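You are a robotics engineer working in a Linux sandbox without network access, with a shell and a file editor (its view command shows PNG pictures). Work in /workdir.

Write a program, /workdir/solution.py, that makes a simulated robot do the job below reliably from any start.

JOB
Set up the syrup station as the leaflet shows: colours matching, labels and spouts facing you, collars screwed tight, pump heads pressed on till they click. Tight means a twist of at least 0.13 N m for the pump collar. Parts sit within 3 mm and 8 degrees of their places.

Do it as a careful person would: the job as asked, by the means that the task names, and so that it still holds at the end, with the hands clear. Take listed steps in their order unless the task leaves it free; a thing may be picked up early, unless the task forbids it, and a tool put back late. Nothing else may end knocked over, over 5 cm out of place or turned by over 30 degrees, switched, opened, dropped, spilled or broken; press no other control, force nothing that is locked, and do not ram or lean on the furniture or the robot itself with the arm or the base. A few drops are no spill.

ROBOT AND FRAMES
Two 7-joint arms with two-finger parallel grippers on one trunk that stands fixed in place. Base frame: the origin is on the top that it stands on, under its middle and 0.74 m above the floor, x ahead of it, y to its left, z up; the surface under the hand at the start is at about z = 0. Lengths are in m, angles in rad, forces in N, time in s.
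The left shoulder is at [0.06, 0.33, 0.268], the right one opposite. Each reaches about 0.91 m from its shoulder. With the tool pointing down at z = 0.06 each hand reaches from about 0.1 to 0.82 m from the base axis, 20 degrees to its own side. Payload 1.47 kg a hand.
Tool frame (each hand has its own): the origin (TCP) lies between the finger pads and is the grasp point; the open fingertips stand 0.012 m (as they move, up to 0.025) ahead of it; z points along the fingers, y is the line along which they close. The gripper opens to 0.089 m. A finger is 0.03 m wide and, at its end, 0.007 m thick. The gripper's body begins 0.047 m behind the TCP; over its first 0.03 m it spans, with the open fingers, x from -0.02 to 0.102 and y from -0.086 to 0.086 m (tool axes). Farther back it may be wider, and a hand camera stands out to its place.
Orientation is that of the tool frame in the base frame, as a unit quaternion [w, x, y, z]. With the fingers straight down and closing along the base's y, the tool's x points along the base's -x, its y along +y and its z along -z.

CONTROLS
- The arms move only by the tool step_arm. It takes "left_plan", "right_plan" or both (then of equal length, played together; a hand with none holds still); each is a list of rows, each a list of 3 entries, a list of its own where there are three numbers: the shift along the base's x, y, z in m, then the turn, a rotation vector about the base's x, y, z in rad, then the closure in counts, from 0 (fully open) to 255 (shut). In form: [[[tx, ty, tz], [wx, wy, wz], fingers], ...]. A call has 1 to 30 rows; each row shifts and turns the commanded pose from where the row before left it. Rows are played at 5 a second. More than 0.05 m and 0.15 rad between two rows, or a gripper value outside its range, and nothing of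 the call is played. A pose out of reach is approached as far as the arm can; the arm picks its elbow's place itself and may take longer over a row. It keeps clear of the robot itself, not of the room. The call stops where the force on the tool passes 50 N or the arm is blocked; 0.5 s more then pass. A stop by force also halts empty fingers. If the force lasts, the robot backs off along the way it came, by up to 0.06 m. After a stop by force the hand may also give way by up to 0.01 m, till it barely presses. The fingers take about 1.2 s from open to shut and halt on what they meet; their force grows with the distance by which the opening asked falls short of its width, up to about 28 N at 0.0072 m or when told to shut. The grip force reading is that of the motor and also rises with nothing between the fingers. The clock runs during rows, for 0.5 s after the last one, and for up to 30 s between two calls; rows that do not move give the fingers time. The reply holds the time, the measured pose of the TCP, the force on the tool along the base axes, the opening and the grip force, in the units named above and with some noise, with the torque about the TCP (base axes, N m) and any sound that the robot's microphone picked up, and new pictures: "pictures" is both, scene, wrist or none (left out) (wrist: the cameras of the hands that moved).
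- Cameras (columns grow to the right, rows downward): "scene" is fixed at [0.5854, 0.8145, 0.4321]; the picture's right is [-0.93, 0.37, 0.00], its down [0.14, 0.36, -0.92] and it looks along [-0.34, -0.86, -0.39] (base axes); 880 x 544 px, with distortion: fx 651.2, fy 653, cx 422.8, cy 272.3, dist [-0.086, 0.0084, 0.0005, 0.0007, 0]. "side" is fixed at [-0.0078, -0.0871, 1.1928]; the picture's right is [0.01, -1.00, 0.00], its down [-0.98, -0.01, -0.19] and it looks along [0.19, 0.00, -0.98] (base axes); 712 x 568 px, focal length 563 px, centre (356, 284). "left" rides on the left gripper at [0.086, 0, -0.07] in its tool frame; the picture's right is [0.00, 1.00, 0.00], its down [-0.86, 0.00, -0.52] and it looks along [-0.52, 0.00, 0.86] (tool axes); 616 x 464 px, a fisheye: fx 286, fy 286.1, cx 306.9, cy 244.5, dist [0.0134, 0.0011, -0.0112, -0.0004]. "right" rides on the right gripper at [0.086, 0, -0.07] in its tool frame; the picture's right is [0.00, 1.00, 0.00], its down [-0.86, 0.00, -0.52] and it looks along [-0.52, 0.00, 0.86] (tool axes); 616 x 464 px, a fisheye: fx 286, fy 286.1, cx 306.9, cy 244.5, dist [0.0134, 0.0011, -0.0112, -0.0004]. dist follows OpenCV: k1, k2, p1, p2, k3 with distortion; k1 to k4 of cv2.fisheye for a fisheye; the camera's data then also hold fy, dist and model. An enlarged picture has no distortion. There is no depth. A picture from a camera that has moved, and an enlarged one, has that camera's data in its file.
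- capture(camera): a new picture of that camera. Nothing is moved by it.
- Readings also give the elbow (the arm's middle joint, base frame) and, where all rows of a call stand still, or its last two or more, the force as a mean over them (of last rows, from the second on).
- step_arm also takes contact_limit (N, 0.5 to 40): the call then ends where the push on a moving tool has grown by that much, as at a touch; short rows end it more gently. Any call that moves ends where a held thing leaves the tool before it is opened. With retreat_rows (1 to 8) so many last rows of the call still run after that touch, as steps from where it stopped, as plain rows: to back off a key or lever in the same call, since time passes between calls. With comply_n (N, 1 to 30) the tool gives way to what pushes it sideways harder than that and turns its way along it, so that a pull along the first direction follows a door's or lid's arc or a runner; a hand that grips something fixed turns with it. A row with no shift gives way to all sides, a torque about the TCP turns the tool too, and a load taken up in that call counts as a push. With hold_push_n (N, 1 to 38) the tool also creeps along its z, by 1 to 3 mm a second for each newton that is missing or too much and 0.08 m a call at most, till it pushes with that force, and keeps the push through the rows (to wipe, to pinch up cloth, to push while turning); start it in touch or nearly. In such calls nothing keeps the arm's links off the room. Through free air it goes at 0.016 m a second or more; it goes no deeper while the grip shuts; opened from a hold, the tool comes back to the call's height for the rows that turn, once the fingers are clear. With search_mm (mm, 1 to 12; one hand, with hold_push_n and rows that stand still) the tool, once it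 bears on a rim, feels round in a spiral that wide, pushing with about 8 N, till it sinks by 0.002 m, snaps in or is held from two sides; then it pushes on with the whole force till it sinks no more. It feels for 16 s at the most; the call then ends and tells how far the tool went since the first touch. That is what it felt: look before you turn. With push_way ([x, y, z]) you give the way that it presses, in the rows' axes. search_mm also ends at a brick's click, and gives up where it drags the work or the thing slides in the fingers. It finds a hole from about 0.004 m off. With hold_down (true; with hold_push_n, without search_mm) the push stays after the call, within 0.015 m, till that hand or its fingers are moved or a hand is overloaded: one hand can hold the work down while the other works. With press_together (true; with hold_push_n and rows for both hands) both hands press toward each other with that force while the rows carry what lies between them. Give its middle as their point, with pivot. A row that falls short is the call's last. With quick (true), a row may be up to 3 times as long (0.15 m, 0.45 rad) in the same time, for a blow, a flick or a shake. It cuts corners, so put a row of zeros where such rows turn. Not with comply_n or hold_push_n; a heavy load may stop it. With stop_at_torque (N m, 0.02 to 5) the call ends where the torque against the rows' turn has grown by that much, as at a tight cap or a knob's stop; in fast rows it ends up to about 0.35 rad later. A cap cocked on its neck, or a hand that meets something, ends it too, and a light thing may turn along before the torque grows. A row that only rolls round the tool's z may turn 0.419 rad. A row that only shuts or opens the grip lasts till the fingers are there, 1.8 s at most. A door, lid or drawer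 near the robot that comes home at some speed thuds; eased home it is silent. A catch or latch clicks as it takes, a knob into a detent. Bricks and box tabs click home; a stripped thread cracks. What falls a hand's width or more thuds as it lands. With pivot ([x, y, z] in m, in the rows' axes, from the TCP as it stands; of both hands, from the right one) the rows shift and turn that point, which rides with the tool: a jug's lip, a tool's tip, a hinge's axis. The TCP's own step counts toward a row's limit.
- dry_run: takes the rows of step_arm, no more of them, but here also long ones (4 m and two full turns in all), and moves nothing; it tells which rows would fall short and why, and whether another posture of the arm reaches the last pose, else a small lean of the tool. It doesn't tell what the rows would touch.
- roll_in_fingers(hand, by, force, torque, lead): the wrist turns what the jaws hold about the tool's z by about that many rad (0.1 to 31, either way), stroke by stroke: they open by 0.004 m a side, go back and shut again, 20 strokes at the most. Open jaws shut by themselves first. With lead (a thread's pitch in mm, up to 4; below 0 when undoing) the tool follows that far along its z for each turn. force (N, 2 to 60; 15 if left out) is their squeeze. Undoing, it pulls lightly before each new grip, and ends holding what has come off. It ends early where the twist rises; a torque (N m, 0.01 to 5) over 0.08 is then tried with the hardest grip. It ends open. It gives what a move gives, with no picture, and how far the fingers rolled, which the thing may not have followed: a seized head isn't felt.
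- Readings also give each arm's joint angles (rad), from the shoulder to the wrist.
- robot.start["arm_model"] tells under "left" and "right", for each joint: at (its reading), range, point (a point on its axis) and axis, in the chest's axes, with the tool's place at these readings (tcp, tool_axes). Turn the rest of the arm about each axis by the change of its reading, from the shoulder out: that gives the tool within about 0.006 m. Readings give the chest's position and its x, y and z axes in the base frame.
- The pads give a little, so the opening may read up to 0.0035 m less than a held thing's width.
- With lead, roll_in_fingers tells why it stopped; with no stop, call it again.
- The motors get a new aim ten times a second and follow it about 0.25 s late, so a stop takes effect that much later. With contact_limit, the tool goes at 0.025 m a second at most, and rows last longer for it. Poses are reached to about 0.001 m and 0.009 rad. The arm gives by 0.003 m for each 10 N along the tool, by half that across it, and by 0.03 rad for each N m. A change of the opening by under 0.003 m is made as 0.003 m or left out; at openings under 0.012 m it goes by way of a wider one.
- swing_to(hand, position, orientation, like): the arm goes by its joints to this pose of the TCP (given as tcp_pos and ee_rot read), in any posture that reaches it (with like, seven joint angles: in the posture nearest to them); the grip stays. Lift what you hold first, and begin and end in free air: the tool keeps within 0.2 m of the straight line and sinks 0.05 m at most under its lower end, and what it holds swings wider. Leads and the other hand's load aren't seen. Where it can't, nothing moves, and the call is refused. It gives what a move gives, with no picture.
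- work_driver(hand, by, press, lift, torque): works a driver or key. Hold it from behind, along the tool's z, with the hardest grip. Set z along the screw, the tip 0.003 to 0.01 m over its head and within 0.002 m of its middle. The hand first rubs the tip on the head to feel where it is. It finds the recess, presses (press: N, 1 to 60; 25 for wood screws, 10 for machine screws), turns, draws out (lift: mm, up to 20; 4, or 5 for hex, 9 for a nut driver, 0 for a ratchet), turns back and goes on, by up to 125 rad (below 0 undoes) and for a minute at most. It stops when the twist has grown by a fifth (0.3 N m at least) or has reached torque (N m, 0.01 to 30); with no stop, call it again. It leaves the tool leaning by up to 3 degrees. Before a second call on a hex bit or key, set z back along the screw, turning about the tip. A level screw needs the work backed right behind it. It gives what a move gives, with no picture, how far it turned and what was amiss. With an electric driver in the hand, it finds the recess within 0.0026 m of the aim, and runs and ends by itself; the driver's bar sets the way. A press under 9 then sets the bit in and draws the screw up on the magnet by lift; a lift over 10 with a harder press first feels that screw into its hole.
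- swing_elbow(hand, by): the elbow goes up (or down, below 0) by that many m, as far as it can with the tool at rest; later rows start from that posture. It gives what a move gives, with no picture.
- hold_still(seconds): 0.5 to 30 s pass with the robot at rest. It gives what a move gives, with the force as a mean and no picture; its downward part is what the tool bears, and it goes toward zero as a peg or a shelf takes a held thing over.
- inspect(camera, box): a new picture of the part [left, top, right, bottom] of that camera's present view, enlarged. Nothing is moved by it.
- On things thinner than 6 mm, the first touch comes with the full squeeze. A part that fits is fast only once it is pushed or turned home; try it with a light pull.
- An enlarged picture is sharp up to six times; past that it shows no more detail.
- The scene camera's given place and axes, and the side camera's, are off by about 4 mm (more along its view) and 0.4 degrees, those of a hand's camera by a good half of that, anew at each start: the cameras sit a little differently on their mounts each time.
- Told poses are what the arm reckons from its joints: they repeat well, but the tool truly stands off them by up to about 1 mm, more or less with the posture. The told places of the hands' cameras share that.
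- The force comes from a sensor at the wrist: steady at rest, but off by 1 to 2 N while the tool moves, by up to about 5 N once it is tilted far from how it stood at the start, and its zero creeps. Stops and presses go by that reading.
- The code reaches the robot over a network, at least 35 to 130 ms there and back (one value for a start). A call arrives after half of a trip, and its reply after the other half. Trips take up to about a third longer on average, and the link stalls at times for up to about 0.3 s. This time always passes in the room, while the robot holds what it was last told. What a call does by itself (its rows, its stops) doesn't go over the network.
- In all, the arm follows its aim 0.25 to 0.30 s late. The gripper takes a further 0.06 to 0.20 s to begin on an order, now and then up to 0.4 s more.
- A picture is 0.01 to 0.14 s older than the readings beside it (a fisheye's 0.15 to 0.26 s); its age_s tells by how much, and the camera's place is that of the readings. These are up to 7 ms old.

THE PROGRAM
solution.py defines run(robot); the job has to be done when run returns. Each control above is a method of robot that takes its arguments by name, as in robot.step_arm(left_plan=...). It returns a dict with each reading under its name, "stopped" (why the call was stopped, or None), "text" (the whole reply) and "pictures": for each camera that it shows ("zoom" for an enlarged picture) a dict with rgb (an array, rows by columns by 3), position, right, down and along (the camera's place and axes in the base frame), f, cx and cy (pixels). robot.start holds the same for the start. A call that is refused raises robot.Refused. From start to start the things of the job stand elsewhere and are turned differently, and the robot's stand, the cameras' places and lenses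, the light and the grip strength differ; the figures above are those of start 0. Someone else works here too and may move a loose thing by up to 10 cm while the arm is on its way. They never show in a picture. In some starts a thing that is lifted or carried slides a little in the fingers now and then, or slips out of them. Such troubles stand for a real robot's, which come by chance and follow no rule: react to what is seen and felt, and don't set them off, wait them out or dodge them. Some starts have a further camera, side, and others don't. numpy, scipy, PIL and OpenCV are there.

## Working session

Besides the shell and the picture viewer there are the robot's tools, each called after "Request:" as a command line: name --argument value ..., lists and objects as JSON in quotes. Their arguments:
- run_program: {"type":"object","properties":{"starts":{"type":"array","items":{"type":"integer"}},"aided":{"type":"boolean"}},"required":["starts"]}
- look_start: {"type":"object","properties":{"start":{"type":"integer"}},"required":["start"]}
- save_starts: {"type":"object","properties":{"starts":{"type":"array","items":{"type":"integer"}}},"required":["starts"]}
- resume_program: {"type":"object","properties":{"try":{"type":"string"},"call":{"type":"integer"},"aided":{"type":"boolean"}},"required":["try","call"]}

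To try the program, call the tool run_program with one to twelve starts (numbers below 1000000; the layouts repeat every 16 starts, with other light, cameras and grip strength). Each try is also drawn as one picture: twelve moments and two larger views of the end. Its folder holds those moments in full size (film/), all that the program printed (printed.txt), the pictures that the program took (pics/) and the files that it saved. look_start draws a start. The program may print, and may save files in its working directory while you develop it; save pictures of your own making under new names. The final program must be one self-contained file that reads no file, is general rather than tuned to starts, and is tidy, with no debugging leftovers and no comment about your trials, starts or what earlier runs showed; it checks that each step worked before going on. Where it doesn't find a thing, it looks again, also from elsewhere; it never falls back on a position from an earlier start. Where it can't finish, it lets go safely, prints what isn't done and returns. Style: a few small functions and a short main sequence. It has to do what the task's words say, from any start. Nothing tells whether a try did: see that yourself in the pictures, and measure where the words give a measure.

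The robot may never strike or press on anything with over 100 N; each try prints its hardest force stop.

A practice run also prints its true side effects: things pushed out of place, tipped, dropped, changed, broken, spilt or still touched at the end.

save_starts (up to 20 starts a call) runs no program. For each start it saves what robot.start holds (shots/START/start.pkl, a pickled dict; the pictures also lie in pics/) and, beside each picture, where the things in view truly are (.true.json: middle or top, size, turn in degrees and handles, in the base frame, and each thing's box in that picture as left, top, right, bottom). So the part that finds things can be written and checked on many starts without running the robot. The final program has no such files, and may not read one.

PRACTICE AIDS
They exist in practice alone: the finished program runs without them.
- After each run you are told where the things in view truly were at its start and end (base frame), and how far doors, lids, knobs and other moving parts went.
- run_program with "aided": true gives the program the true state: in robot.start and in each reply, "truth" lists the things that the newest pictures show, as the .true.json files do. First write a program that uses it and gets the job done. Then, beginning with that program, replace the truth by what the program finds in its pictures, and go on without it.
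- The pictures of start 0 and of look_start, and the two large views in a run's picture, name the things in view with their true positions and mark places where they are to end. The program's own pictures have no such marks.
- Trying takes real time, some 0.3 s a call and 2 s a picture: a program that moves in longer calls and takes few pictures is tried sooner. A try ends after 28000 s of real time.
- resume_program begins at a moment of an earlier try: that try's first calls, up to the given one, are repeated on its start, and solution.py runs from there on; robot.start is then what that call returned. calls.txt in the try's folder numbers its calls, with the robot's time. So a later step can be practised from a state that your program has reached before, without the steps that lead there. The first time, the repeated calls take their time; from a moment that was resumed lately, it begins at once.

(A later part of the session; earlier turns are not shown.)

```bash
. /workdir/dev/env; cd /workdir; cat src/4_*.py src/5_*.py
```

```text
# ---------------------------------------------------------------- pictures

def camera_pose(picture):
    T = np.eye(4)
    T[:3] = np.array([picture[key] for key in ("right", "down", "along", "position")]).T
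    return T


class View:
    """A picture of a hand's camera, the camera's pose, and the solids that block its sight."""

    def __init__(self, picture, camera, blinds, mount=None):
        self.picture, self.camera, self.blinds, self.tones = picture, camera, blinds, {}
        self.mount = camera if mount is None else mount
        self.eye = camera[:3, 3]
        self.size = np.array(picture["rgb"].shape[1::-1])

    def project(self, points):
        lens, local = self.picture, (points - self.eye) @ self.camera[:3, :3]
        if lens.get("model") == "fisheye":
            reach = np.hypot(local[..., :1], local[..., 1:2]) + 1e-9
            angle = np.arctan2(reach, local[..., 2:])
            flat = local[..., :2] / reach * angle * np.polyval([*lens["dist"][::-1], 1], np.minimum(angle, 1.2) ** 2)
        else:
            flat = local[..., :2] / np.maximum(local[..., 2:], 1e-3)
        return flat * [lens["f"], lens.get("fy", lens["f"])] + [lens["cx"], lens["cy"]]

    def shows(self, points, others=()):
        """Which points lie inside the picture with nothing known in front of them."""
        pixels, rays = self.project(points), (points - self.eye) / norm(points - self.eye, axis=-1, keepdims=True)
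        seen = ((pixels > 3) & (pixels < self.size - 3)).all(-1) & (rays @ self.mount[:3, 2] > 0.52)
        for solid in [*self.blinds, *others]:
            centre = solid.frame[:3, 3] - self.eye
            near = seen & ((rays @ centre) ** 2 > centre @ centre - solid.half @ solid.half)
            if near.any():
                seen[near] = ~solid.hides(points[near], self.eye)
        return seen

    @cached_property
    def rgb(self):
        return cv2.GaussianBlur(self.picture["rgb"].astype(np.float32), (0, 0), 0.8)

    def tone(self, name):
        if name not in self.tones:
            self.tones[name] = likeness(self.rgb, name)
        return self.tones[name]


def likeness(rgb, tone):
    """How much each pixel looks like this tone; 0.3 and more above the surroundings is a clear likeness."""
    red, green, blue = np.moveaxis(np.log(rgb + 8), 2, 0)
    warm, sallow = red - green - 0.18, green - blue - 0.19
    if tone == "cool":
        return 2 * np.clip(blue - red, -0.6, 0)
    hues = {"red": warm - sallow, "green": np.minimum(-warm, sallow - warm), "yellow": sallow - 2 * np.abs(warm)}
    coloured = np.clip(np.max(list(hues.values()), 0) - 0.15, 0, 0.3)
    if tone == "wood":
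        return np.clip(2.5 * (warm + sallow), 0, 0.7) * (1 - coloured / 0.3)
    if tone == "dark":
        return -np.maximum(red, green) - 2 * coloured
    return 1.5 * blue - 0.5 * red if tone == "white" else np.clip(hues[tone] - 0.1, 0, 0.6)


def sample(image, pixels):
    return cv2.remap(image, (pixels - 0.5).astype(np.float32), None, cv2.INTER_LINEAR, borderMode=cv2.BORDER_REPLICATE)


def spots(view, thing, rest, others):
    """Poses on the table at which the picture has the tone and shape of a thing that rests this way, the best first."""
    solids, skin = [solid.moved(rest) for solid in SHAPES[thing.kind]], apply(rest, skin_of(thing.kind))
    size, height = norm(skin[:, :2], axis=1).max(), skin[:, 2].max()
    cell = np.clip(size / 20, 0.003, 0.01)
    square = lambda half: np.stack(np.meshgrid(*[cell * np.arange(-int(half / cell), int(half / cell) + 1)] * 2, 0), -1)[:, :, 0]
    table, patch = square(0.5) + view.eye * [1, 1, 0], square(size + 5 * cell)
    layers = {}
    for level in (0.1 * height, 0.8 * height):
        points = table + [0, 0, level]
        seen = view.shows(points, others) & (norm(table - view.eye, axis=2) < 0.66 + size)
        layers[level] = np.float32(np.dstack([seen * sample(view.tone(thing.tone), view.project(points)), seen]))
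    yaws, contrasts = np.arange(0, 2 * np.pi / (SYMMETRY.get(thing.kind, 1) if upright(rest) else 1) - 0.1, 0.2), []
    for yaw in yaws:
        gaps = {level: gap(apply(pose(z=level, yaw=-yaw), patch), solids) / cell for level in layers}
        means = []
        for low, high in ((-np.inf, 0.3), (1, 4)):
            kernels = {level: np.float32((low < gaps[level]) & (gaps[level] < high)) for level in layers}
            sums = sum(cv2.filter2D(layers[level], -1, kernels[level], borderType=cv2.BORDER_CONSTANT) for level in layers)
            shown = sums[..., 1] / sum(kernel.sum() for kernel in kernels.values())
            means.append((sums[..., 0] / (sums[..., 1] + 1e-3), shown))
        (inside, shown), (around, shown_around) = means
        contrasts.append((inside - around) * (shown > 0.6) * (shown_around > 0.35) * np.sqrt(np.abs(shown)))
    best, turn = np.max(contrasts, 0), np.argmax(contrasts, 0)
    peaks = np.argwhere((best == maximum_filter(best, int(size / cell) + 5)) & (best > 0.05))
    return [pose(*table[i, j], yaws[turn[i, j]]) @ rest for i, j in sorted(peaks, key=lambda peak: -best[tuple(peak)])]


def trace(polygon, eye, spacing):
    """Points round a closed polygon, evenly spaced as seen from the eye, and its direction at each."""
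    sides, rays = np.roll(polygon, -1, 0) - polygon, polygon - eye
    lengths = norm(np.cross(sides, rays), axis=1) / norm(rays, axis=1) + 1e-12
    stops = np.arange(spacing / 2, lengths.sum(), spacing)
    side = np.searchsorted(np.cumsum(lengths), stops)
    ways = sides[side] / lengths[side, None]
    return polygon[side] + ways * (stops - np.cumsum(lengths)[side] + lengths[side])[:, None], ways


def outline(view, kind, T, others):
    """Points on the lines that a thing at pose T shows, their pixels and normals, and how much each counts without the tone."""
    solids = [solid.moved(T) for solid in SHAPES[kind]]
    spacing = max(norm(solids[0].half) / 30, 0.001)
    flatten = lambda points: (local := (points - view.eye) @ view.camera[:3, :3])[:, :2] / np.maximum(local[:, 2:], 0.01)
    clouds = [solid.corners() for solid in solids[:OUTLINED[kind]]]
    hulls = [ConvexHull(flatten(cloud), qhull_options="QJ") for cloud in clouds]
    lines = []
    for cloud, hull in zip(clouds, hulls):
        points, ways = trace(cloud[hull.vertices], view.eye, spacing)
        free = view.shows(points, solids[OUTLINED[kind]:] if kind == "bottle" else ())
        for other in hulls:
            free &= other is hull or (np.c_[flatten(points), free] @ other.equations.T).max(1) > -1e-4
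        lines.append((points[free], ways[free], np.full(free.sum(), float(kind == "pump"))))
    for rim in RIMS.get(kind, ()):
        points, ways = trace(rim.moved(T).ring(*rim.profile[-1])[::-1], view.eye, spacing)
        free = view.shows(points + 0.001 * (up := (T @ rim.at)[:3, 2]), solids) & ((view.eye - points) @ up > 0)
        lines.append((points[free], ways[free], np.full(free.sum(), np.inf if hulls else 0.4)))
    points, ways, credit = (np.concatenate(column) for column in zip(*lines))
    seen = view.shows(points, others)
    pixels = view.project(points[seen])
    normals = (view.project((points + 1e-4 * ways)[seen]) - pixels)[:, ::-1] * [1, -1]
    return apply(inverse(T), points[seen]), pixels, normals / (norm(normals, axis=1, keepdims=True) + 1e-12), credit[seen]


def edge_strength(view, tone, pixels, normals, credit, span):
    """How clear an edge, with the tone on its inner side, lies at each half pixel across the outline."""
    probes = pixels[:, None] + np.arange(-span - 3, span + 3.1, 0.5)[:, None] * normals[:, None]
    rgb, tone = sample(view.rgb, probes), sample(view.tone(tone), probes)
    change = norm(rgb[:, 8:-4] - rgb[:, 4:-8], axis=2) / (norm(rgb[:, 8:-4] + rgb[:, 4:-8], axis=2) / 2 + 20)
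    return np.sqrt(change) * np.clip(credit[:, None] + (tone[:, :-12] - tone[:, 12:]) / 0.25, 0, 1)


def search(strength, slopes, scale):
    """The step that brings the most points onto edges, by rounds of ever closer random guesses."""
    random, middle = np.random.default_rng(0), strength.shape[1] // 2
    steps = np.zeros((1, len(slopes)))
    for size in np.geomspace(1, 0.04, 6):
        steps = random.choice(steps, 1500) + scale * size * random.normal(size=(1500, len(slopes)))
        blurred = gaussian_filter(np.clip(strength - 0.15, 0, 0.25), (0, 1 + size * middle / 12))
        score = blurred[np.arange(len(blurred)), np.clip(middle + 2 * steps @ slopes, 0, 2 * middle).round().astype(int)].mean(1)
        steps = steps[np.argsort(0.004 * (steps ** 2).sum(1) - score / (score.max() + 1e-9))[:30]]
    return steps[0]


def nearest_edges(strength):
    """The offset (pixels) of the edge that each point most likely belongs to, and how clear that edge is."""
    offsets, rows = (np.arange(strength.shape[1]) - strength.shape[1] // 2) / 2, np.arange(len(strength))
    peaks = (strength >= maximum_filter(strength, (1, 5))) * strength
    best = (peaks * np.exp(-(offsets / offsets[-1]) ** 2))[:, 1:-1].argmax(1) + 1
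    before, at, after = (strength[rows, best + k] for k in (-1, 0, 1))
    shift = np.clip((after - before) / (2 * at - before - after + 1e-6), -1, 1) / 4
    return offsets[best] + shift, np.clip((peaks[rows, best] - 0.15) / 0.15, 0, 1)


def fit(views, thing, start, freedom, others=(), pivot=None, slop=np.zeros(6)):
    """Moves a thing from its start pose till its outline lies on the pictures' edges.

    freedom is the scatter of its pose along and about the pivot's axes, slop that of the camera on its mount.
    Gives the pose, the share of its outline in view that was found, and the correction of the mount.
    """
    pivot = pose(*start[:3, 3]) if pivot is None else pivot
    scatter, state = np.r_[freedom, slop], np.zeros(12)
    near = max(1.0, 0.0007 * views[0].picture["f"] / norm(start[:3, 3] - views[0].eye))

    def posed(state, view):
        shift = view.mount @ inverse(nudge((state * scatter)[6:])) @ inverse(view.mount)
        return shift @ pivot @ nudge((state * scatter)[:6]) @ inverse(pivot) @ start

    def across(view):
        points, pixels, normals, credit = outline(view, thing.kind, posed(state, view), others)
        moved = np.array([view.project(apply(posed(state + 1e-3 * unit, view), points)) for unit in np.eye(12)])
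        return pixels, normals, credit, ((moved - pixels) * normals).sum(2) / 1e-3

    for scale, tolerance in ((1, 0), (0.25, 0), (0, 1.5 * near), (0, near), (0, 0.7 * near)):
        lines = [across(view) for view in views]
        slopes = np.hstack([line[3] for line in lines])
        if slopes.shape[1] < 12:
            return start, 0.0, np.eye(4)
        span = np.ceil(3 * scale * norm(slopes, axis=0).max() + 2 * tolerance + 1)
        strength = np.vstack([edge_strength(view, thing.tone, *line[:3], span) for view, line in zip(views, lines) if len(line[0])])
        if scale:
            state += search(strength, slopes, scale)
            continue
        (offsets, clear), step = nearest_edges(strength), np.zeros(12)
        for _ in range(4):
            weights = clear / (1 + ((offsets - step @ slopes) / tolerance) ** 2) ** 2 / tolerance ** 2 / 4
            step = np.linalg.solve(slopes * weights @ slopes.T + np.eye(12), slopes * weights @ offsets - state)
        state += step
    share = np.mean(clear * (np.abs(offsets - step @ slopes) < near))
    return pivot @ nudge((state * scatter)[:6]) @ inverse(pivot) @ start, share, nudge((state * scatter)[6:])


# ---------------------------------------------------------------- the room and the ways through it

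TABLE = block(2000, 2000, -200, 0)
WALLS = [Solid((430, -2000, 0), (900, 2000, 2000)), Solid((-1400, -2000, 0), (-900, 2000, 2000)),
         Solid((-2000, 870, 0), (900, 1400, 2000)), Solid((-2000, -1400, 0), (900, -870, 2000))]
WORK_AREA = Solid((-370, -600, -1000), (330, 600, 1000))
VIEW_HEIGHT = 0.36
BERTH = 25  # the extra room (mm) that one arm gives to the links of the other


class Scene:
    """What is known of the room: the two arms and the things of the job."""

    def __init__(self, robot):
        self.robot = robot
        self.arms = [Arm(robot, side) for side in SHOULDERS]
        self.rack, self.stand, self.leaflet = Thing("rack"), Thing("stand"), Thing("leaflet")
        pan = Thing("pan", self.rack, RECESS)
        grate = Thing("grate", pan, pose(z=0.004))
        bottles = [Thing("bottle", self.rack, pocket, colour) for pocket, colour in zip(POCKETS, COLOURS)]
        self.pumps = [Thing("pump", bottle, pose(z=0.122)) for bottle in bottles]
        collars = [Thing("collar", pump, pose(z=-0.011)) for pump in self.pumps]
        heads = [Thing("head", pump, pose(z=0.0275), colour) for pump, colour in zip(self.pumps, COLOURS)]
        self.steps = [[pan], [grate], bottles, self.pumps, collars, heads]
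        self.things = [self.rack, self.stand, self.leaflet, *bottles, grate, pan, *self.pumps, *heads, *collars]
        self.active = min(self.arms, key=lambda arm: abs(arm.tool[1, 3]))
        self.tried, self.parked = [], {}

    def other(self, arm):
        return self.arms[arm is self.arms[0]]

    def holder(self, thing):
        return next((arm for arm in self.arms if arm.load is thing), None)

    def update(self, thing, T):
        """Notes where a thing is. What stands in it goes along."""
        shift = None if thing.pose is None else T @ inverse(thing.pose)
        thing.pose, thing.found = T, True
        for rider in self.things:
            if rider.base is thing and rider.placed:
                self.update(rider, shift @ rider.pose)
        if thing is self.rack and shift is None:
            self.parked = {self.other(arm): arm.body(berths(self, arm)[0], BERTH) for arm in self.arms}
        if thing is self.stand:
            for pump, holder in zip(self.pumps, HOLDERS):
                if shift is None or pump.found and upright(pump.pose) and not pump.placed and not self.holder(pump):
                    self.update(pump, T @ holder if shift is None else shift @ pump.pose)

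    def doubt(self, thing):
        """Notes that a thing is not where it was thought to be. If it has its place in the rack, that may have moved."""
        (self.rack if thing.placed else thing).found = False

    def solids(self, but=()):
        return [solid for thing in self.things if thing.found and thing not in but for solid in thing.solids()]

    def cover(self, *but):
        """The solids that may hide a thing."""
        return [solid for solid in self.solids(but) if solid.frame[2, 3] > 0.006]

    def fixtures(self):
        """The table, the robot's trunk, and the bounds that the arms keep within: narrow ones till the rack is found."""
        frames = [pose(0.2, y) for y in (-0.25, 0.25)] if self.rack.pose is None else [self.rack.pose]
        return [TABLE, *BARRED, *MAST, *PLUGS, *(wall.moved(frame) for frame in frames for wall in WALLS)]

    def partner(self, arm, margin=0):
        """The solids of the other arm as it stands."""
        return self.other(arm).body(self.other(arm).joints, margin)

    def free_height(self):
        """The height above which nothing on the table is in the way, apart from the leaflet."""
        tops = [thing.skin()[:, 2].max() for thing in self.things if thing.placed]
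        return max([0.14, *tops]) + 0.025


def sag(load):
    """How far a load's end may hang down between the jaws."""
    return 0.04 if load and load.kind in TRAYS else 0


def outer_skin(arm):
    """Points on the hand and on what it holds, in the tool frame."""
    held = [apply(arm.grasp, skin_of(arm.load.kind))] if arm.load else []
    return np.vstack([hand_skin(round(arm.width, 3))] + held)


def waypoints(arm, goal, count=500):
    """Postures to pass through on the way to the goal: raised, drawn in and rolled by chance, with the load upright."""
    random = np.random.default_rng(0)
    seeds = arm.joints + np.clip(random.uniform(-0.4, 1.4, (count, 1)), 0, 1) * (goal - arm.joints)
    seeds[::2, 6] = random.uniform(-2.6, 2.6, count // 2)
    tools = arm.forward(seeds)[0]
    held, last = (arm.grasp, arm.forward(goal[None])[0][0] @ arm.grasp) if arm.load else (np.eye(4), UNDER)
    tools[:, :3, :3] = Rotation.from_rotvec(np.cross((tools @ held)[:, :3, 2], last[:3, 2])).as_matrix() @ tools[:, :3, :3]
    reach = tools[:, :2, 3] - SHOULDERS[arm.side]
    radius = 0.17 + 0.6 * random.random((count, 1)) ** 2
    tools[:, :2, 3] -= reach * np.maximum(0, 1 - radius / norm(reach, axis=1, keepdims=True))
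    tools[:, 2, 3] = random.uniform(0.22, 0.64, count)
    joints, slack = arm.solve(tools, seeds)
    return joints[slack > 0.1]


def subdivide(start, end, step):
    return np.linspace(start, end, int(np.abs((end - start) * [1, 1, 1, 1, 1, 1, 0.4]).max() / step) + 2)[1:]


def free_postures(scene, arm, goal):
    """A test of which rows of joint angles keep clear of everything and tip no bottle, as far as the ends of the way do."""
    level = scene.free_height() + sag(arm.load) - 0.025 if scene.leaflet.found else 0.27
    obstacles = [block(2000, 2000, 0, 1000 * level), *scene.fixtures(), *scene.solids([arm.load]), *scene.partner(arm, BERTH)]
    skin, ends = outer_skin(arm)[::3], np.array([arm.joints, goal])
    here, there = arm.gaps(ends, skin, obstacles)
    there[1:] = np.maximum(there[1:], 0.005)
    margins = np.minimum(np.minimum(here, there), 0.025) - 0.005
    lean = lambda joints: (arm.forward(joints)[0] @ arm.grasp)[:, 2, 2] if arm.load and arm.load.kind == "bottle" else np.ones(1)
    lowest = lean(ends).min() - 0.07
    return lambda joints: (arm.gaps(joints, skin, obstacles) > margins).all(1) & (lean(joints) > lowest)


def routes(arm, goal, free):
    """Lists of joint angles that lead to the goal by free stretches, the shortest first."""
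    def passable(start, end):
        samples = subdivide(start, end, 0.04)
        return all(free(part).all() for part in (samples[::-8], samples))

    if not free(goal[None]).all():
        return
    if passable(arm.joints, goal):
        yield [arm.joints, goal]
    stops = waypoints(arm, goal)
    stops = np.vstack([arm.joints, goal, stops[free(stops)]])
    lengths = norm((stops[:, None] - stops) * [3, 3, 1, 3, 1, 1, 1], axis=2) ** 1.3 + 4
    lengths[0, 1] = np.inf
    known = cache(lambda a, b: passable(stops[a], stops[b]))
    for _ in range(600):
        before, way = dijkstra(lengths, indices=0, return_predecessors=True)[1], [1]
        if before[1] < 0:
            return
        while way[0]:
            way.insert(0, before[way[0]])
        if not (blocked := [edge for edge in pairwise(way) if not known(*edge)]):
            yield stops[way]
        for a, b in blocked or pairwise(way):
            lengths[a, b] = lengths[b, a] = np.inf
            lengths[a] += 0.3
            lengths[:, b] += 0.3


def travel(scene, arm, goal):
    """Takes the arm through free air to these joint angles. Tells whether it found a way."""
    for refusals in range(3):
        way = next(islice(routes(arm, goal, free_postures(scene, arm, goal)), refusals, None), None)
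        if way is None:
            break
        with suppress(scene.robot.Refused):
            for joints in np.vstack([subdivide(start, end, 1.3) for start, end in pairwise(way)]):
                arm.swing(joints)
            return True
    return False


def berths(scene, arm):
    """Joint angles that hold the hand high and out of the way, the furthest turned aside first."""
    postures = np.array([[-angle, 0.2, 0, 0.75, 0, 2.2, roll] for angle in np.radians([165, 130, 90, 60, 30, 0, -30])
                         for roll in sorted((1.9, -1.9), key=lambda roll: abs(roll - arm.joints[6]))])
    return postures[arm.gaps(postures, hand_skin(OPEN)[::5], scene.fixtures()).min(1) > 0.025]


def park(scene, arm):
    if not any(norm(joints - arm.joints) < 0.3 or travel(scene, arm, joints) for joints in berths(scene, arm)):
        raise Failed(f"the {arm.side} arm can't make room")


def take_turn(scene, arm, joints):
    """Parks the other arm and takes this one to these joint angles. Tells whether it found a way."""
    park(scene, scene.other(arm))
    scene.active = arm
    return travel(scene, arm, joints)
```

```bash
. /workdir/dev/env; cd /workdir; cat src/6_*.py src/7_*.py
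```

```text
# ---------------------------------------------------------------- finding things

FLAT = np.array([0.008, 0.008, 0, 0, 0, 0.08])
# Ways in which a part may sit between the jaws: its tilt, its scatter, and how much better it has to suit the picture.
SLIDES = [(0, [0.0015, 0.001, 0.001, 0.003, 0.006, 0.005], 0), (0, [0.004, 0.001, 0.005, 0.003, 0.006, 0.005], 0.05)] + [
    (tilt, [0.004, 0.001, 0.005, 0.01, 0.08, 0.015], 0.1 + 0.1 * abs(tilt)) for tilt in (0, 0.25, -0.25, 0.5, -0.5)]
MOUNT_SLOP = np.array([0.002, 0.002, 0.004, 0.005, 0.005, 0.005])
SURE = {"pan": 0.6, "grate": 0.62, "bottle": 0.56, "collar": 0.66, "head": 0.6}  # the share of an outline that has to be found
REVERSED = [pose(yaw=np.pi)]
LOOKALIKES = {"rack": REVERSED, "stand": REVERSED, "grate": [pose(y=0.014), pose(y=-0.014)],
              "bottle": [pose(yaw=np.pi / 6), pose(yaw=-np.pi / 6)]}
SPOUT = np.linspace([-0.018, 0, 0.02], [-0.048, 0, 0.02], 10)
SPOUT_TURNS = np.array([pose(yaw=yaw) for yaw in np.arange(14) * np.pi / 7])
SWEEP = np.vstack([*apply(SPOUT_TURNS, SPOUT), skin_of("head")])
PALM = Solid((-29, -54, -150), (25, 54, -47))
LABEL = np.array([[(-0.0285, y, z) for y in np.linspace(-0.015, 0.015, 11)] for z in np.arange(0.02, 0.09, 0.001)])
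CELLS = np.array(list(product(np.arange(-0.14, 0.8, 0.04), np.arange(-0.86, 0.87, 0.04), [0.02])))


def photograph(scene, arm):
    arm.settle()
    picture = scene.robot.capture(camera=arm.side)["pictures"][arm.side]
    hand = [solid.grown(1.5) for solid in hand_solids(arm.width)[:7]] + [PALM]
    blinds = [solid.moved(arm.tool) for solid in hand] + arm.links(arm.joints)[:-7] + scene.partner(arm)
    return View(picture, camera_pose(picture) @ arm.mount_error, MAST + COLUMNS + blinds)


def enlarge(scene, arm, view, points):
    """The part of the view round these points, enlarged where that helps."""
    pixels = np.clip(view.project(points), 0, view.size)
    middle, half = (pixels.min(0) + pixels.max(0)) / 2, max(0.55 * np.ptp(pixels, axis=0).max() + 14, 45)
    if half > 190:
        return view
    box = np.clip(np.r_[middle - half, middle + half], 0, np.tile(view.size, 2)).astype(int)
    picture = scene.robot.inspect(camera=arm.side, box=box.tolist())["pictures"]["zoom"]
    return View(picture, view.camera @ inverse(camera_pose(view.picture)) @ camera_pose(picture), view.blinds, view.camera)


def readings(scene, thing, T):
    """The poses that a thing which seems to be at T may have: resting there, turned another way, or the other way up."""
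    if thing.placed or thing is scene.leaflet or thing.is_seat(T) or thing.kind == "pump" and upright(T):
        return [T]
    rest = rest_of(thing.kind, T).pose
    spot, board = T @ inverse(rest), scene.stand.solids()[:1] if thing.kind in ("collar", "head", "pump") else []
    spot = pose(*spot[:2, 3], 0.01 if board and gap(spot[:3, 3] * [1, 1, 0], board) < 0.003 else 0, heading(spot))
    if abs(rest[2, 2]) < 0.5:
        return [spot @ rest, spot @ REVERSED[0] @ rest]
    flips = [other.pose for other in RESTS[thing.kind] if other.pose[2, 2] * rest[2, 2] < -0.5 and (thing.upset or thing.kind == "head")]
    return [spot @ shift @ way for way in [rest, *flips] for shift in [np.eye(4), *LOOKALIKES.get(thing.kind, ())]]


def match(scene, view, thing, T, freedom=FLAT):
    """The pose near T at which a resting thing suits the picture best, and the share of its outline found there."""
    fits = [fit([view], thing, start, freedom, scene.cover(thing))[:2] for start in readings(scene, thing, T)]
    return max(fits, key=lambda result: result[1] + 0.06 * (thing.found and result is fits[0]))


def trace_spout(scene, view, head, T, share):
    """Tries a head's spout all round: its disc suits the picture whichever way that points."""
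    starts = [start for start in T @ SPOUT_TURNS if view.shows(apply(start, SPOUT), scene.cover(head)).mean() > 0.7]
    fits = [fit([view], head, start, FLAT * [0.3, 0.3, 0, 0, 0, 1.5], scene.cover(head))[:2] for start in starts]
    return max([(T, share)] + [result for result in fits if result[1] > max(share + 0.05, 0.65)], key=lambda result: result[1])


def locate(scene, arm, view, thing, T, freedom=FLAT, bar=0):
    """Measures a thing near the pose T in an enlarged picture. Tells whether it is there."""
    view = enlarge(scene, arm, view, apply(T, SWEEP if thing.kind == "head" else skin_of(thing.kind)))
    T, share = match(scene, view, thing, T, freedom)
    if thing.kind == "head" and 0.35 < share < 0.85 and abs(T[2, 2]) > 0.7:
        T, share = trace_spout(scene, view, thing, T, share)
    if there := share > max(SURE.get(thing.kind, 0.5) * (0.8 if thing.found else 1), bar):
        scene.update(thing, T)
        thing.share = share
    return there


def guesses(scene, view, thing):
    """Poses that are worth a closer look for a missing thing."""
    if thing is scene.leaflet:
        wide = np.array([0.03, 0.04, 0, 0, 0, 0.1])
        return [match(scene, view, thing, scene.rack.pose @ pose(0.29, y), wide)[0] for y in (0, -0.09, 0.09)]
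    poses = [] if thing.pose is None else [thing.pose]
    if thing.setbacks and thing.base.found:
        poses.append(thing.loose())
    rests = [rest.pose for rest in RESTS[thing.kind] if upright(rest.pose) or thing.upset and abs(rest.pose[2, 2]) < 0.5]
    if thing.kind == "pump":
        poses, rests = poses + [scene.stand.pose @ holder for holder in HOLDERS if scene.stand.found], rests[1:]
    area = [] if thing is scene.rack else [WORK_AREA.moved(scene.rack.pose)]
    for rest in rests:
        poses += [T for T in spots(view, thing, rest, scene.cover(thing)) if not area or gap(T[:3, 3], area) < 0][:4]
    return poses


def in_sight(scene, view, thing, T):
    """How much of a thing at pose T the view shows, if no other thing is known to be there."""
    holders = thing.bases() if thing.is_seat(T) else [scene.stand] if thing.kind == "pump" else []
    riders = [other for other in scene.things if other.placed and thing in other.bases()]
    skin, others = apply(T, skin_of(thing.kind)), scene.cover(thing, *holders, *riders, *scene.pumps * (thing is scene.stand))
    return view.shows(skin, others).mean() * (gap(skin, MAST + others).min() > -0.004)


def look_for(scene, arm, view, thing):
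    """Searches one picture for a missing thing."""
    matches = [match(scene, view, thing, guess) for guess in guesses(scene, view, thing)]
    for T, share in sorted(matches, key=lambda result: -result[1])[:4]:
        if share > 0.4 and in_sight(scene, view, thing, T) > 0.6 and locate(scene, arm, view, thing, T):
            thing.placed, thing.faces = thing.is_seat(thing.pose), dict.fromkeys(FACES * (thing.kind == "bottle"), 0)
            return


def suspects(bottle):
    """The turns of those faces of a bottle that may still bear its label, the likeliest first."""
    ranked = sorted(bottle.faces, key=lambda turn: -bottle.faces[turn])
    return [turn for turn in ranked if bottle.faces[turn] > bottle.faces[ranked[0]] - 0.25]


def readable(scene, view, bottle):
    """Those suspects among a bottle's faces that the view shows well."""
    faces = {turn: bottle.pose @ pose(yaw=turn) for turn in suspects(bottle)}
    return [turn for turn, face in faces.items()
            if -(ray := view.eye - apply(face, LABEL[40])[5]) @ face[:3, 0] > 0.27 * norm(ray)
            and view.shows(apply(face, LABEL[15::10, ::2]), scene.cover(bottle)).mean() > 0.85]


def label_contrast(view, bottle, turn):
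    """How much whiter the label's two bands are on a bottle's face than the colour below and between them."""
    rows = sample(view.tone("white") - view.tone(bottle.tone), view.project(apply(bottle.pose @ pose(yaw=turn), LABEL)))
    return max(min(np.percentile(rows[k + 10:k + 24], 30), np.percentile(rows[k + 43:k + 54], 30))
               - max(rows[k:k + 5].mean(), np.percentile(rows[k + 26:k + 41], 25)) for k in range(0, 16, 2))


def take_label(bottle):
    """Turns a bottle's frame to the face that most likely bears its label."""
    bottle.pose, bottle.faces = bottle.pose @ pose(yaw=suspects(bottle)[0]), {}


def read_label(scene, arm, view, bottle):
    """Weighs the faces that the view shows, till only one is left."""
    if shown := readable(scene, view, bottle):
        view = enlarge(scene, arm, view, bottle.skin())
    for turn in shown:
        bottle.faces[turn] += label_contrast(view, bottle, turn) - 0.4
    if len(suspects(bottle)) == 1:
        take_label(bottle)


def unread(scene, things):
    return [thing for thing in things if thing.found and thing.faces and upright(thing.pose) and not scene.holder(thing)]


def scan(scene, arm, view, things):
    """Searches one picture for the missing things, for a better measure of the roughly known ones, and for labels."""
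    for thing in things:
        if not thing.found and (scene.rack.found or thing is scene.rack):
            look_for(scene, arm, view, thing)
        elif thing.found and thing.share < 0.75 and not thing.placed and thing.kind != "pump" and not scene.holder(thing):
            if norm(thing.pose[:3, 3] - view.eye) < 0.6 and in_sight(scene, view, thing, thing.pose) > 0.9:
                locate(scene, arm, view, thing, thing.pose, bar=thing.share)
    for bottle in unread(scene, things):
        read_label(scene, arm, view, bottle)


@cache
def viewpoints(arm):
    """Joint angles from which this hand can look over the table, and the views that it would have."""
    tools = np.array([downward(x, y, VIEW_HEIGHT, yaw) for x, y, yaw in product(
        np.arange(-0.1, 0.6, 0.12), np.arange(-0.66, 0.67, 0.12), np.arange(8) * np.pi / 4)])
    joints, slack = arm.solve(tools, arm.posture(tools, 0))
    blinds = [MAST + COLUMNS + [solid.moved(tool) for solid in hand_solids(OPEN)[:-2]] + arm.links(angles)[:-7]
              for tool, angles in zip(tools[slack > 0.25], joints[slack > 0.25])]
    return joints[slack > 0.25], [View(arm.lens, tool @ arm.mount, blind) for tool, blind in zip(tools[slack > 0.25], blinds)]


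def choose_view(scene, arms, worth, used):
    """Takes one of the arms to the viewpoint, not yet used, whose view is worth most."""
    options = []
    for arm in arms:
        joints, views = viewpoints(arm)
        room = arm.gaps(joints, outer_skin(arm)[::5], scene.fixtures() + scene.solids([arm.load]) + scene.parked.get(arm, [])).min(1)
        options += [(worth(view) * (1 if arm is scene.active else 0.7), arm, angles, view)
                    for angles, view, free in zip(joints, views, room > 0.04) if free and view not in used]
    for _, arm, angles, view in sorted(options, key=lambda option: -option[0])[:12]:
        used.append(view)
        if take_turn(scene, arm, angles):
            return
    raise Failed("there is no way to a place to look from")


def sought(scene, things):
    """How much each cell of the table is worth looking at for these things: most where they were last seen."""
    weights = np.zeros(len(CELLS))
    area = block(200, 400, -1000, 1000, at=pose(0.3)) if scene.rack.pose is None else WORK_AREA.moved(scene.rack.pose)
    for thing in things:
        if not thing.found:
            near = scene.rack.pose @ pose(0.29) if thing is scene.leaflet and scene.rack.found else thing.pose
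            weights += 0.002 + (0 if near is None else 0.02 * (norm(CELLS[:, :2] - near[:2, 3], axis=1) < 0.15))
    return weights * (area.distance(CELLS) < 0)


def survey(scene, things, used):
    """Looks from a dozen places at most, till the things are found and the bottles' labels read."""
    interest = np.ones(len(CELLS))
    for _ in range(12):
        if all(thing.found for thing in things) and not unread(scene, things):
            return
        view = photograph(scene, scene.active)
        scan(scene, scene.active, view, things)
        cover, bottles = scene.cover(), unread(scene, things)
        covered = lambda view: view.shows(CELLS, cover) * np.clip(3.5 - 5 * norm(CELLS - view.eye, axis=1), 0, 1)
        interest *= 1 - 0.85 * covered(view)
        weights = interest * sought(scene, things)
        if bottles or weights.any():
            choose_view(scene, scene.arms, lambda view: covered(view) @ weights + sum(
                len(readable(scene, view, bottle)) / len(suspects(bottle)) * (0.8 - norm(bottle.pose[:3, 3] - view.eye))
                for bottle in bottles), used)
    for bottle in unread(scene, things):
        take_label(bottle)


def find(scene, things):
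    """Searches the table for those of the things that are missing, several times over if need be."""
    used = []
    for attempt in range(4):
        survey(scene, things, used)
        if not (missing := [thing for thing in things if not thing.found]):
            return
        print("Looking again for: " + ", ".join(map(str, missing)))
        for thing in things:  # it may have fallen over, or one thing may have been taken for another
            thing.upset, thing.share = thing.upset or thing in missing, 0
            thing.found &= attempt != 1 or thing.placed or thing.base is None or bool(scene.holder(thing))
    raise Stuck("not found: " + ", ".join(map(str, missing)))


def calibrate(scene, arm):
    """Measures how a hand's camera sits on its mount, from pictures of the rack taken from three sides."""
    rack, views, used = scene.rack, [], []
    for count in range(6):
        choose_view(scene, [arm], lambda view: 3 + view.shows(rack.skin()[::9]).mean() - norm(view.eye - rack.pose[:3, 3]) - sum(
            0.5 * max(view.mount[:3, 0] @ earlier.mount[:3, 0] + 0.3, 0) for earlier in views), used)
        wide = photograph(scene, arm)
        views.append(enlarge(scene, arm, wide, rack.skin()))
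        scan(scene, arm, wide, [scene.leaflet, scene.stand])
        T, share, error = fit(views[-3:], rack, rack.pose, FLAT, scene.cover(rack), slop=MOUNT_SLOP)
        if count >= 2 and share > 0.6:
            arm.mount_error, rack.share, scene.stand.share = error, share, 0
            return scene.update(rack, T)
    rack.found = False
    raise Failed(f"the {arm.side} camera can't be set by the rack")


def review(scene, arm, view):
    """Checks that the loose things round the hand are still where they were."""
    for thing in scene.things:
        loose = thing.found and not thing.placed and thing is not arm.load and thing.kind not in ("pump", "leaflet")
        if loose and norm(thing.skin()[:, :2] - arm.tool[:2, 3], axis=1).min() < 0.15:
            if view.shows(thing.skin(), scene.cover(thing)).mean() > 0.6:
                thing.found = (fit([view], thing, thing.pose, FLAT / 3, scene.cover(thing))[1] > 0.5
                               or locate(scene, arm, view, thing, thing.pose))
    if missing := [str(thing) for thing in scene.things if not thing.found]:
        raise Failed("no longer in its place: " + ", ".join(missing))


def measure_load(scene, arm, view):
    """Measures how the held part sits: as it was last seen, as it was taken, or slid from there. Tells whether it showed."""
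    thing, pads = arm.load, pose(z=fingertip(arm.width) - 0.006)
    view, best, best_share = enlarge(scene, arm, view, thing.skin()), None, 0.35
    ways = [(pads @ pose(pitch=tilt) @ inverse(pads) @ arm.first_grasp, *rest) for tilt, *rest in SLIDES]
    for grasp, scatter, handicap in ways + [(arm.grasp, SLIDES[0][1], 0.04)]:
        if best_share + handicap < 1:
            scatter = np.multiply(scatter, [1, 1, 1, 1, 1, 8 if thing.kind == "head" else 1])
            T, share, _ = fit([view], thing, arm.tool @ grasp, scatter, scene.cover(thing), arm.tool @ pads)
            if share - handicap > best_share:
                best, best_share = T, share - handicap
    if best is not None:
        thing.pose, arm.grasp = best, inverse(arm.tool) @ best
    return best is not None


# ---------------------------------------------------------------- choosing an arm, a grip and a way down

TOPS = {"pan": 0.004, "grate": 0.02, "head": 0.0275}  # where the shut fingertips meet a part's middle
ENTRY = {"pan": 0.002, "grate": 0.002, "bottle": 0.032, "pump": 0.088, "collar": 0.044, "head": 0.002}
PITCHES = (0, 0.25, -0.25, 0.4, -0.4, 0.55, -0.55, 0.7, -0.7)
SHIFTS = np.array([(0, 0, 0)] + [(reach * np.cos(angle), reach * np.sin(angle), 0)
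                                 for reach in (0.05, 0.11) for angle in np.arange(8) * np.pi / 4])
SWIVELS = np.array([0, 0.5, -0.5, 1, -1])
DETOUR = 4  # the cost of setting a part down on its way

Way = namedtuple("Way", "cost arm at grip depth hover joints")
NO_WAY = Way(np.inf, *[None] * 6)


def cheapest(ways):
    return min(ways, key=lambda way: way.cost, default=NO_WAY)


def grips(hold, pitches=PITCHES, frame=np.eye(4)):
    """Tool poses for a hold in the part's frame, each with its cost, the plainest first."""
    options = []
    for pitch, (ahead, aside), yaw in product(pitches, hold.places, np.radians(hold.yaws)):
        pads = pose(yaw=yaw) @ downward(ahead, aside, hold.tips + 0.008 * np.cos(pitch) + 0.015 * abs(np.sin(pitch)), 0, pitch)
        cost = (12 if ahead else 2.5) * abs(pitch) + 12 * abs(ahead) + (ahead > 0)
        options.append((cost, frame @ pads @ pose(z=0.008 - fingertip(hold.width))))
    return sorted(options, key=lambda option: option[0])


def approach(scene, arm, thing, at, grip, widths, depth):
    """The best way down to a grip on a thing at a pose: from free air to depth above it, then straight down."""
    tool, part = at @ grip, apply(at, skin_of(thing.kind))
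    if norm(tool[:2, 3] - SHOULDERS[arm.side]) > 0.88:
        return NO_WAY
    nest = [] if misfit(at, thing.goal(), 0.025, np.pi) else thing.bases()
    hand = np.vstack([hand_skin(width) for width in widths])
    strangers = scene.fixtures() + scene.parked[arm] + scene.solids([thing, *nest])
    obstacles = strangers + [solid for base in nest for solid in base.solids()]
    own = [solid.moved(at) for solid in SHAPES[thing.kind]]
    if gaps(apply(tool, hand)[None], obstacles).min() < 0.002:
        return NO_WAY
    if arm.load is not thing and gap(apply(tool, hand_skin(max(widths))), own).min() < 0.001:
        return NO_WAY

    lift = max(scene.free_height() + sag(thing) - min(part[:, 2].min(), tool[2, 3] - 0.025), depth)
    paths = np.tile(tool, (len(SHIFTS), 5, 1, 1))
    paths[..., :3, 3] += np.array([1, 0.67, 0.33, 0, 0])[:, None] * (SHIFTS[:, None] + [0, 0, lift - depth])
    paths[:, :4, 2, 3] += depth
    seeds = np.vstack([arm.posture(paths[:, 0], swivel) for swivel in SWIVELS])
    hovers, slack = arm.solve(np.tile(paths[:, 0], (len(SWIVELS), 1, 1)), seeds)
    lows, low_slack = arm.solve(np.tile(tool, (len(SWIVELS), 1, 1)), hovers[::len(SHIFTS)])
    lows, slack = lows.repeat(len(SHIFTS), 0), np.minimum(slack, low_slack.repeat(len(SHIFTS)))
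    repeats = sum(np.exp(-norm((tool - T)[:3] * [0.5, 0.5, 0.5, 12]) ** 2) for used, T in scene.tried if used is arm)
    costs = (3 * np.maximum(0.5 - slack, 0) + 0.08 * np.abs(lows[:, 6]) + 0.5 * np.abs(hovers[:, 2])
             + 5 * np.tile(norm(SHIFTS, axis=1), len(SWIVELS)) + 1.5 * repeats)
    costs[(slack < 0.05) | (np.abs(hovers - lows).max(1) > 1.5)] = np.inf

    bearing = gaps(part[None], obstacles)[0] < 0.003
    bearing[0] = bearing[len(strangers):] = True
    best = NO_WAY
    for index in np.argsort(costs)[:30]:
        if costs[index] >= best.cost:
            break
        path = paths[index % len(SHIFTS)]
        room = np.minimum(gaps(apply(path, hand), obstacles), arm.link_gaps(np.linspace(hovers[index], lows[index], 5), obstacles))
        carried = gaps(apply(path[:4] @ inverse(tool), part), obstacles).min(0)
        carried[1:1 + len(BARRED)] += 0.02  # a part may come nearer to a column than a hand
        carried[len(strangers):] += 0.02 * thing.placed
        room = np.minimum(room.min(0), carried)
        cost = costs[index] + 2 * norm(np.maximum(1 - room[~bearing] / 0.02, 0) ** 2)
        if room.min() > 0.002 and cost < best.cost:
            best = Way(cost, arm, at, grip, depth, path[0], hovers[index])
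    return best


def way_in(scene, arm, thing, grip):
    """The best way to bring a part to its place, with this grip on it."""
    hold, depth = HOLDS[thing.kind], 0.025 + ENTRY[thing.kind]
    seats = (raised(thing.goal(), hold.spare) @ turn for turn in turns(thing.kind))
    return cheapest(approach(scene, arm, thing, seat, grip, (hold.width, hold.release), depth) for seat in seats)


def counter_grip(kind, grip, width):
    """The plainest usual grip on a part that keeps clear of a hand which already has this grip on it, if there is one."""
    hold, giver = HOLDS[kind], [solid.moved(grip) for solid in hand_solids(width)]
    taker = np.vstack([hand_skin(hold.width), hand_skin(hold.opening)])
    return next((T for _, T in grips(hold, [0]) if gap(apply(T, taker), giver).min() > 0.002), None)


def onward_cost(scene, arm, thing, rest, grip):
    """What it costs to bring a part to its place from this grip: by way of the other hand if it is not upright."""
    if not upright(rest.pose):
        arm, grip = scene.other(arm), counter_grip(thing.kind, grip, rest.hold.width)
    cost = np.inf if grip is None else way_in(scene, arm, thing, grip).cost
    return cost if cost < np.inf else DETOUR + 10 * (thing.kind == "pump")


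def way_to_pick(scene, thing, at):
    """The best way to pick a part up from a pose, counting what it then costs to bring it to its place."""
    rest, best, onward = rest_of(thing.kind, at), NO_WAY, {}
    hold, depth = rest.hold, 0.1 if thing.kind == "pump" and upright(at) else 0.035
    for (cost, grip), arm in product(grips(hold, frame=inverse(rest.pose)), scene.arms):
        if cost >= best.cost:
            break
        way = approach(scene, arm, thing, at, grip, (hold.width, hold.opening), depth)
        cost += way.cost + (0 if arm is scene.active else 0.2)
        if cost < best.cost:
            key = arm, min(tuple((turn @ grip).round(3).flat) for turn in turns(thing.kind))
            onward[key] = onward.get(key) or onward_cost(scene, arm, thing, rest, grip)
            best = cheapest([best, way._replace(cost=cost + onward[key])])
    return best


def way_to_work(scene, thing, hold):
    """The best way to come straight down on a part that is in its place."""
    return cheapest(approach(scene, arm, thing, thing.pose, grip, (hold.width, hold.opening), 0.03)
                    for (_, grip), arm in product(grips(hold, [0]), scene.arms))


def way_to_set_down(scene, arm):
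    """A way to put the held part down where it can be taken with a better grip: a pump in the stand, others on the table."""
    thing, (rest, hold), area = arm.load, arm.rest, WORK_AREA.moved(scene.rack.pose)
    places = [pose(x, y, 0, yaw) @ rest for x, y, _ in sorted(CELLS[::3], key=lambda cell: np.hypot(cell[0] - 0.25, cell[1]))
              for yaw in FACES]
    others, depth = TRUNK + scene.solids([thing]), 0.025
    if thing.kind == "pump" and upright(rest):
        places = [scene.stand.pose @ holder @ turn for turn in turns("pump") for holder in HOLDERS]
        others, depth = TRUNK + scene.solids([thing, scene.stand]), depth + ENTRY["pump"]
    free = (at for at in places if gap(part := apply(at, skin_of(thing.kind)), others).min() > 0.035 > area.distance(part).max() + 0.08)
    ways = (approach(scene, arm, thing, at, inverse(arm.grasp), (hold.width, hold.release), depth) for at in islice(free, 240))
    best = NO_WAY
    for way in islice((way for way in ways if way.cost < np.inf), 8):
        best = cheapest([best, way._replace(cost=way.cost + min(way_to_pick(scene, thing, way.at).cost, 10))])
        if best.cost < 3:
            break
    return best


def any_posture(scene, arm, tool):
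    """The easiest joint angles that hold the tool at a pose in free air, and their cost."""
    seeds = arm.posture(np.tile(tool, (60, 1, 1)), 0)
    seeds[:, 4:] = np.random.default_rng(0).uniform([-2.5, 0.3, -3], [2.5, 2.5, 3], (60, 3))
    joints, slack = arm.solve(np.tile(tool, (60, 1, 1)), seeds)
    room = arm.gaps(joints, hand_skin(OPEN)[::3], scene.fixtures() + scene.solids([arm.load])).min(1)
    costs = np.where((slack > 0.3) & (room > 0.03), norm(joints[:, [1, 4, 6]], axis=1), np.inf)
    return joints[costs.argmin()], costs.min()


def meeting(scene, giver, grip):
    """Joint angles for both arms at which the other hand stands 0.08 m short of this grip on the giver's load."""
    taker, options = scene.other(giver), []
    for x, roll, turn in product((0.26, 0.34), (np.copysign(np.pi / 2, SHOULDERS[giver.side][1]), 0), FACES):
        at = pose(x, 0, 0.4 if roll else 0.33, roll=roll) @ pose(yaw=turn)
        give, cost = any_posture(scene, giver, at @ inverse(giver.grasp))
        take, more = any_posture(scene, taker, at @ grip @ pose(z=-0.08))
        if taker.gaps(take[None], hand_skin(OPEN)[::3], giver.body(give, BERTH)).min() > 0.005:
            options.append((cost + more, give, take))
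    cost, give, take = min(options, key=lambda option: option[0], default=(np.inf, None, None))
    if cost == np.inf:
        raise Failed(f"there is no room to turn the {giver.load} over")
    return give, take
```

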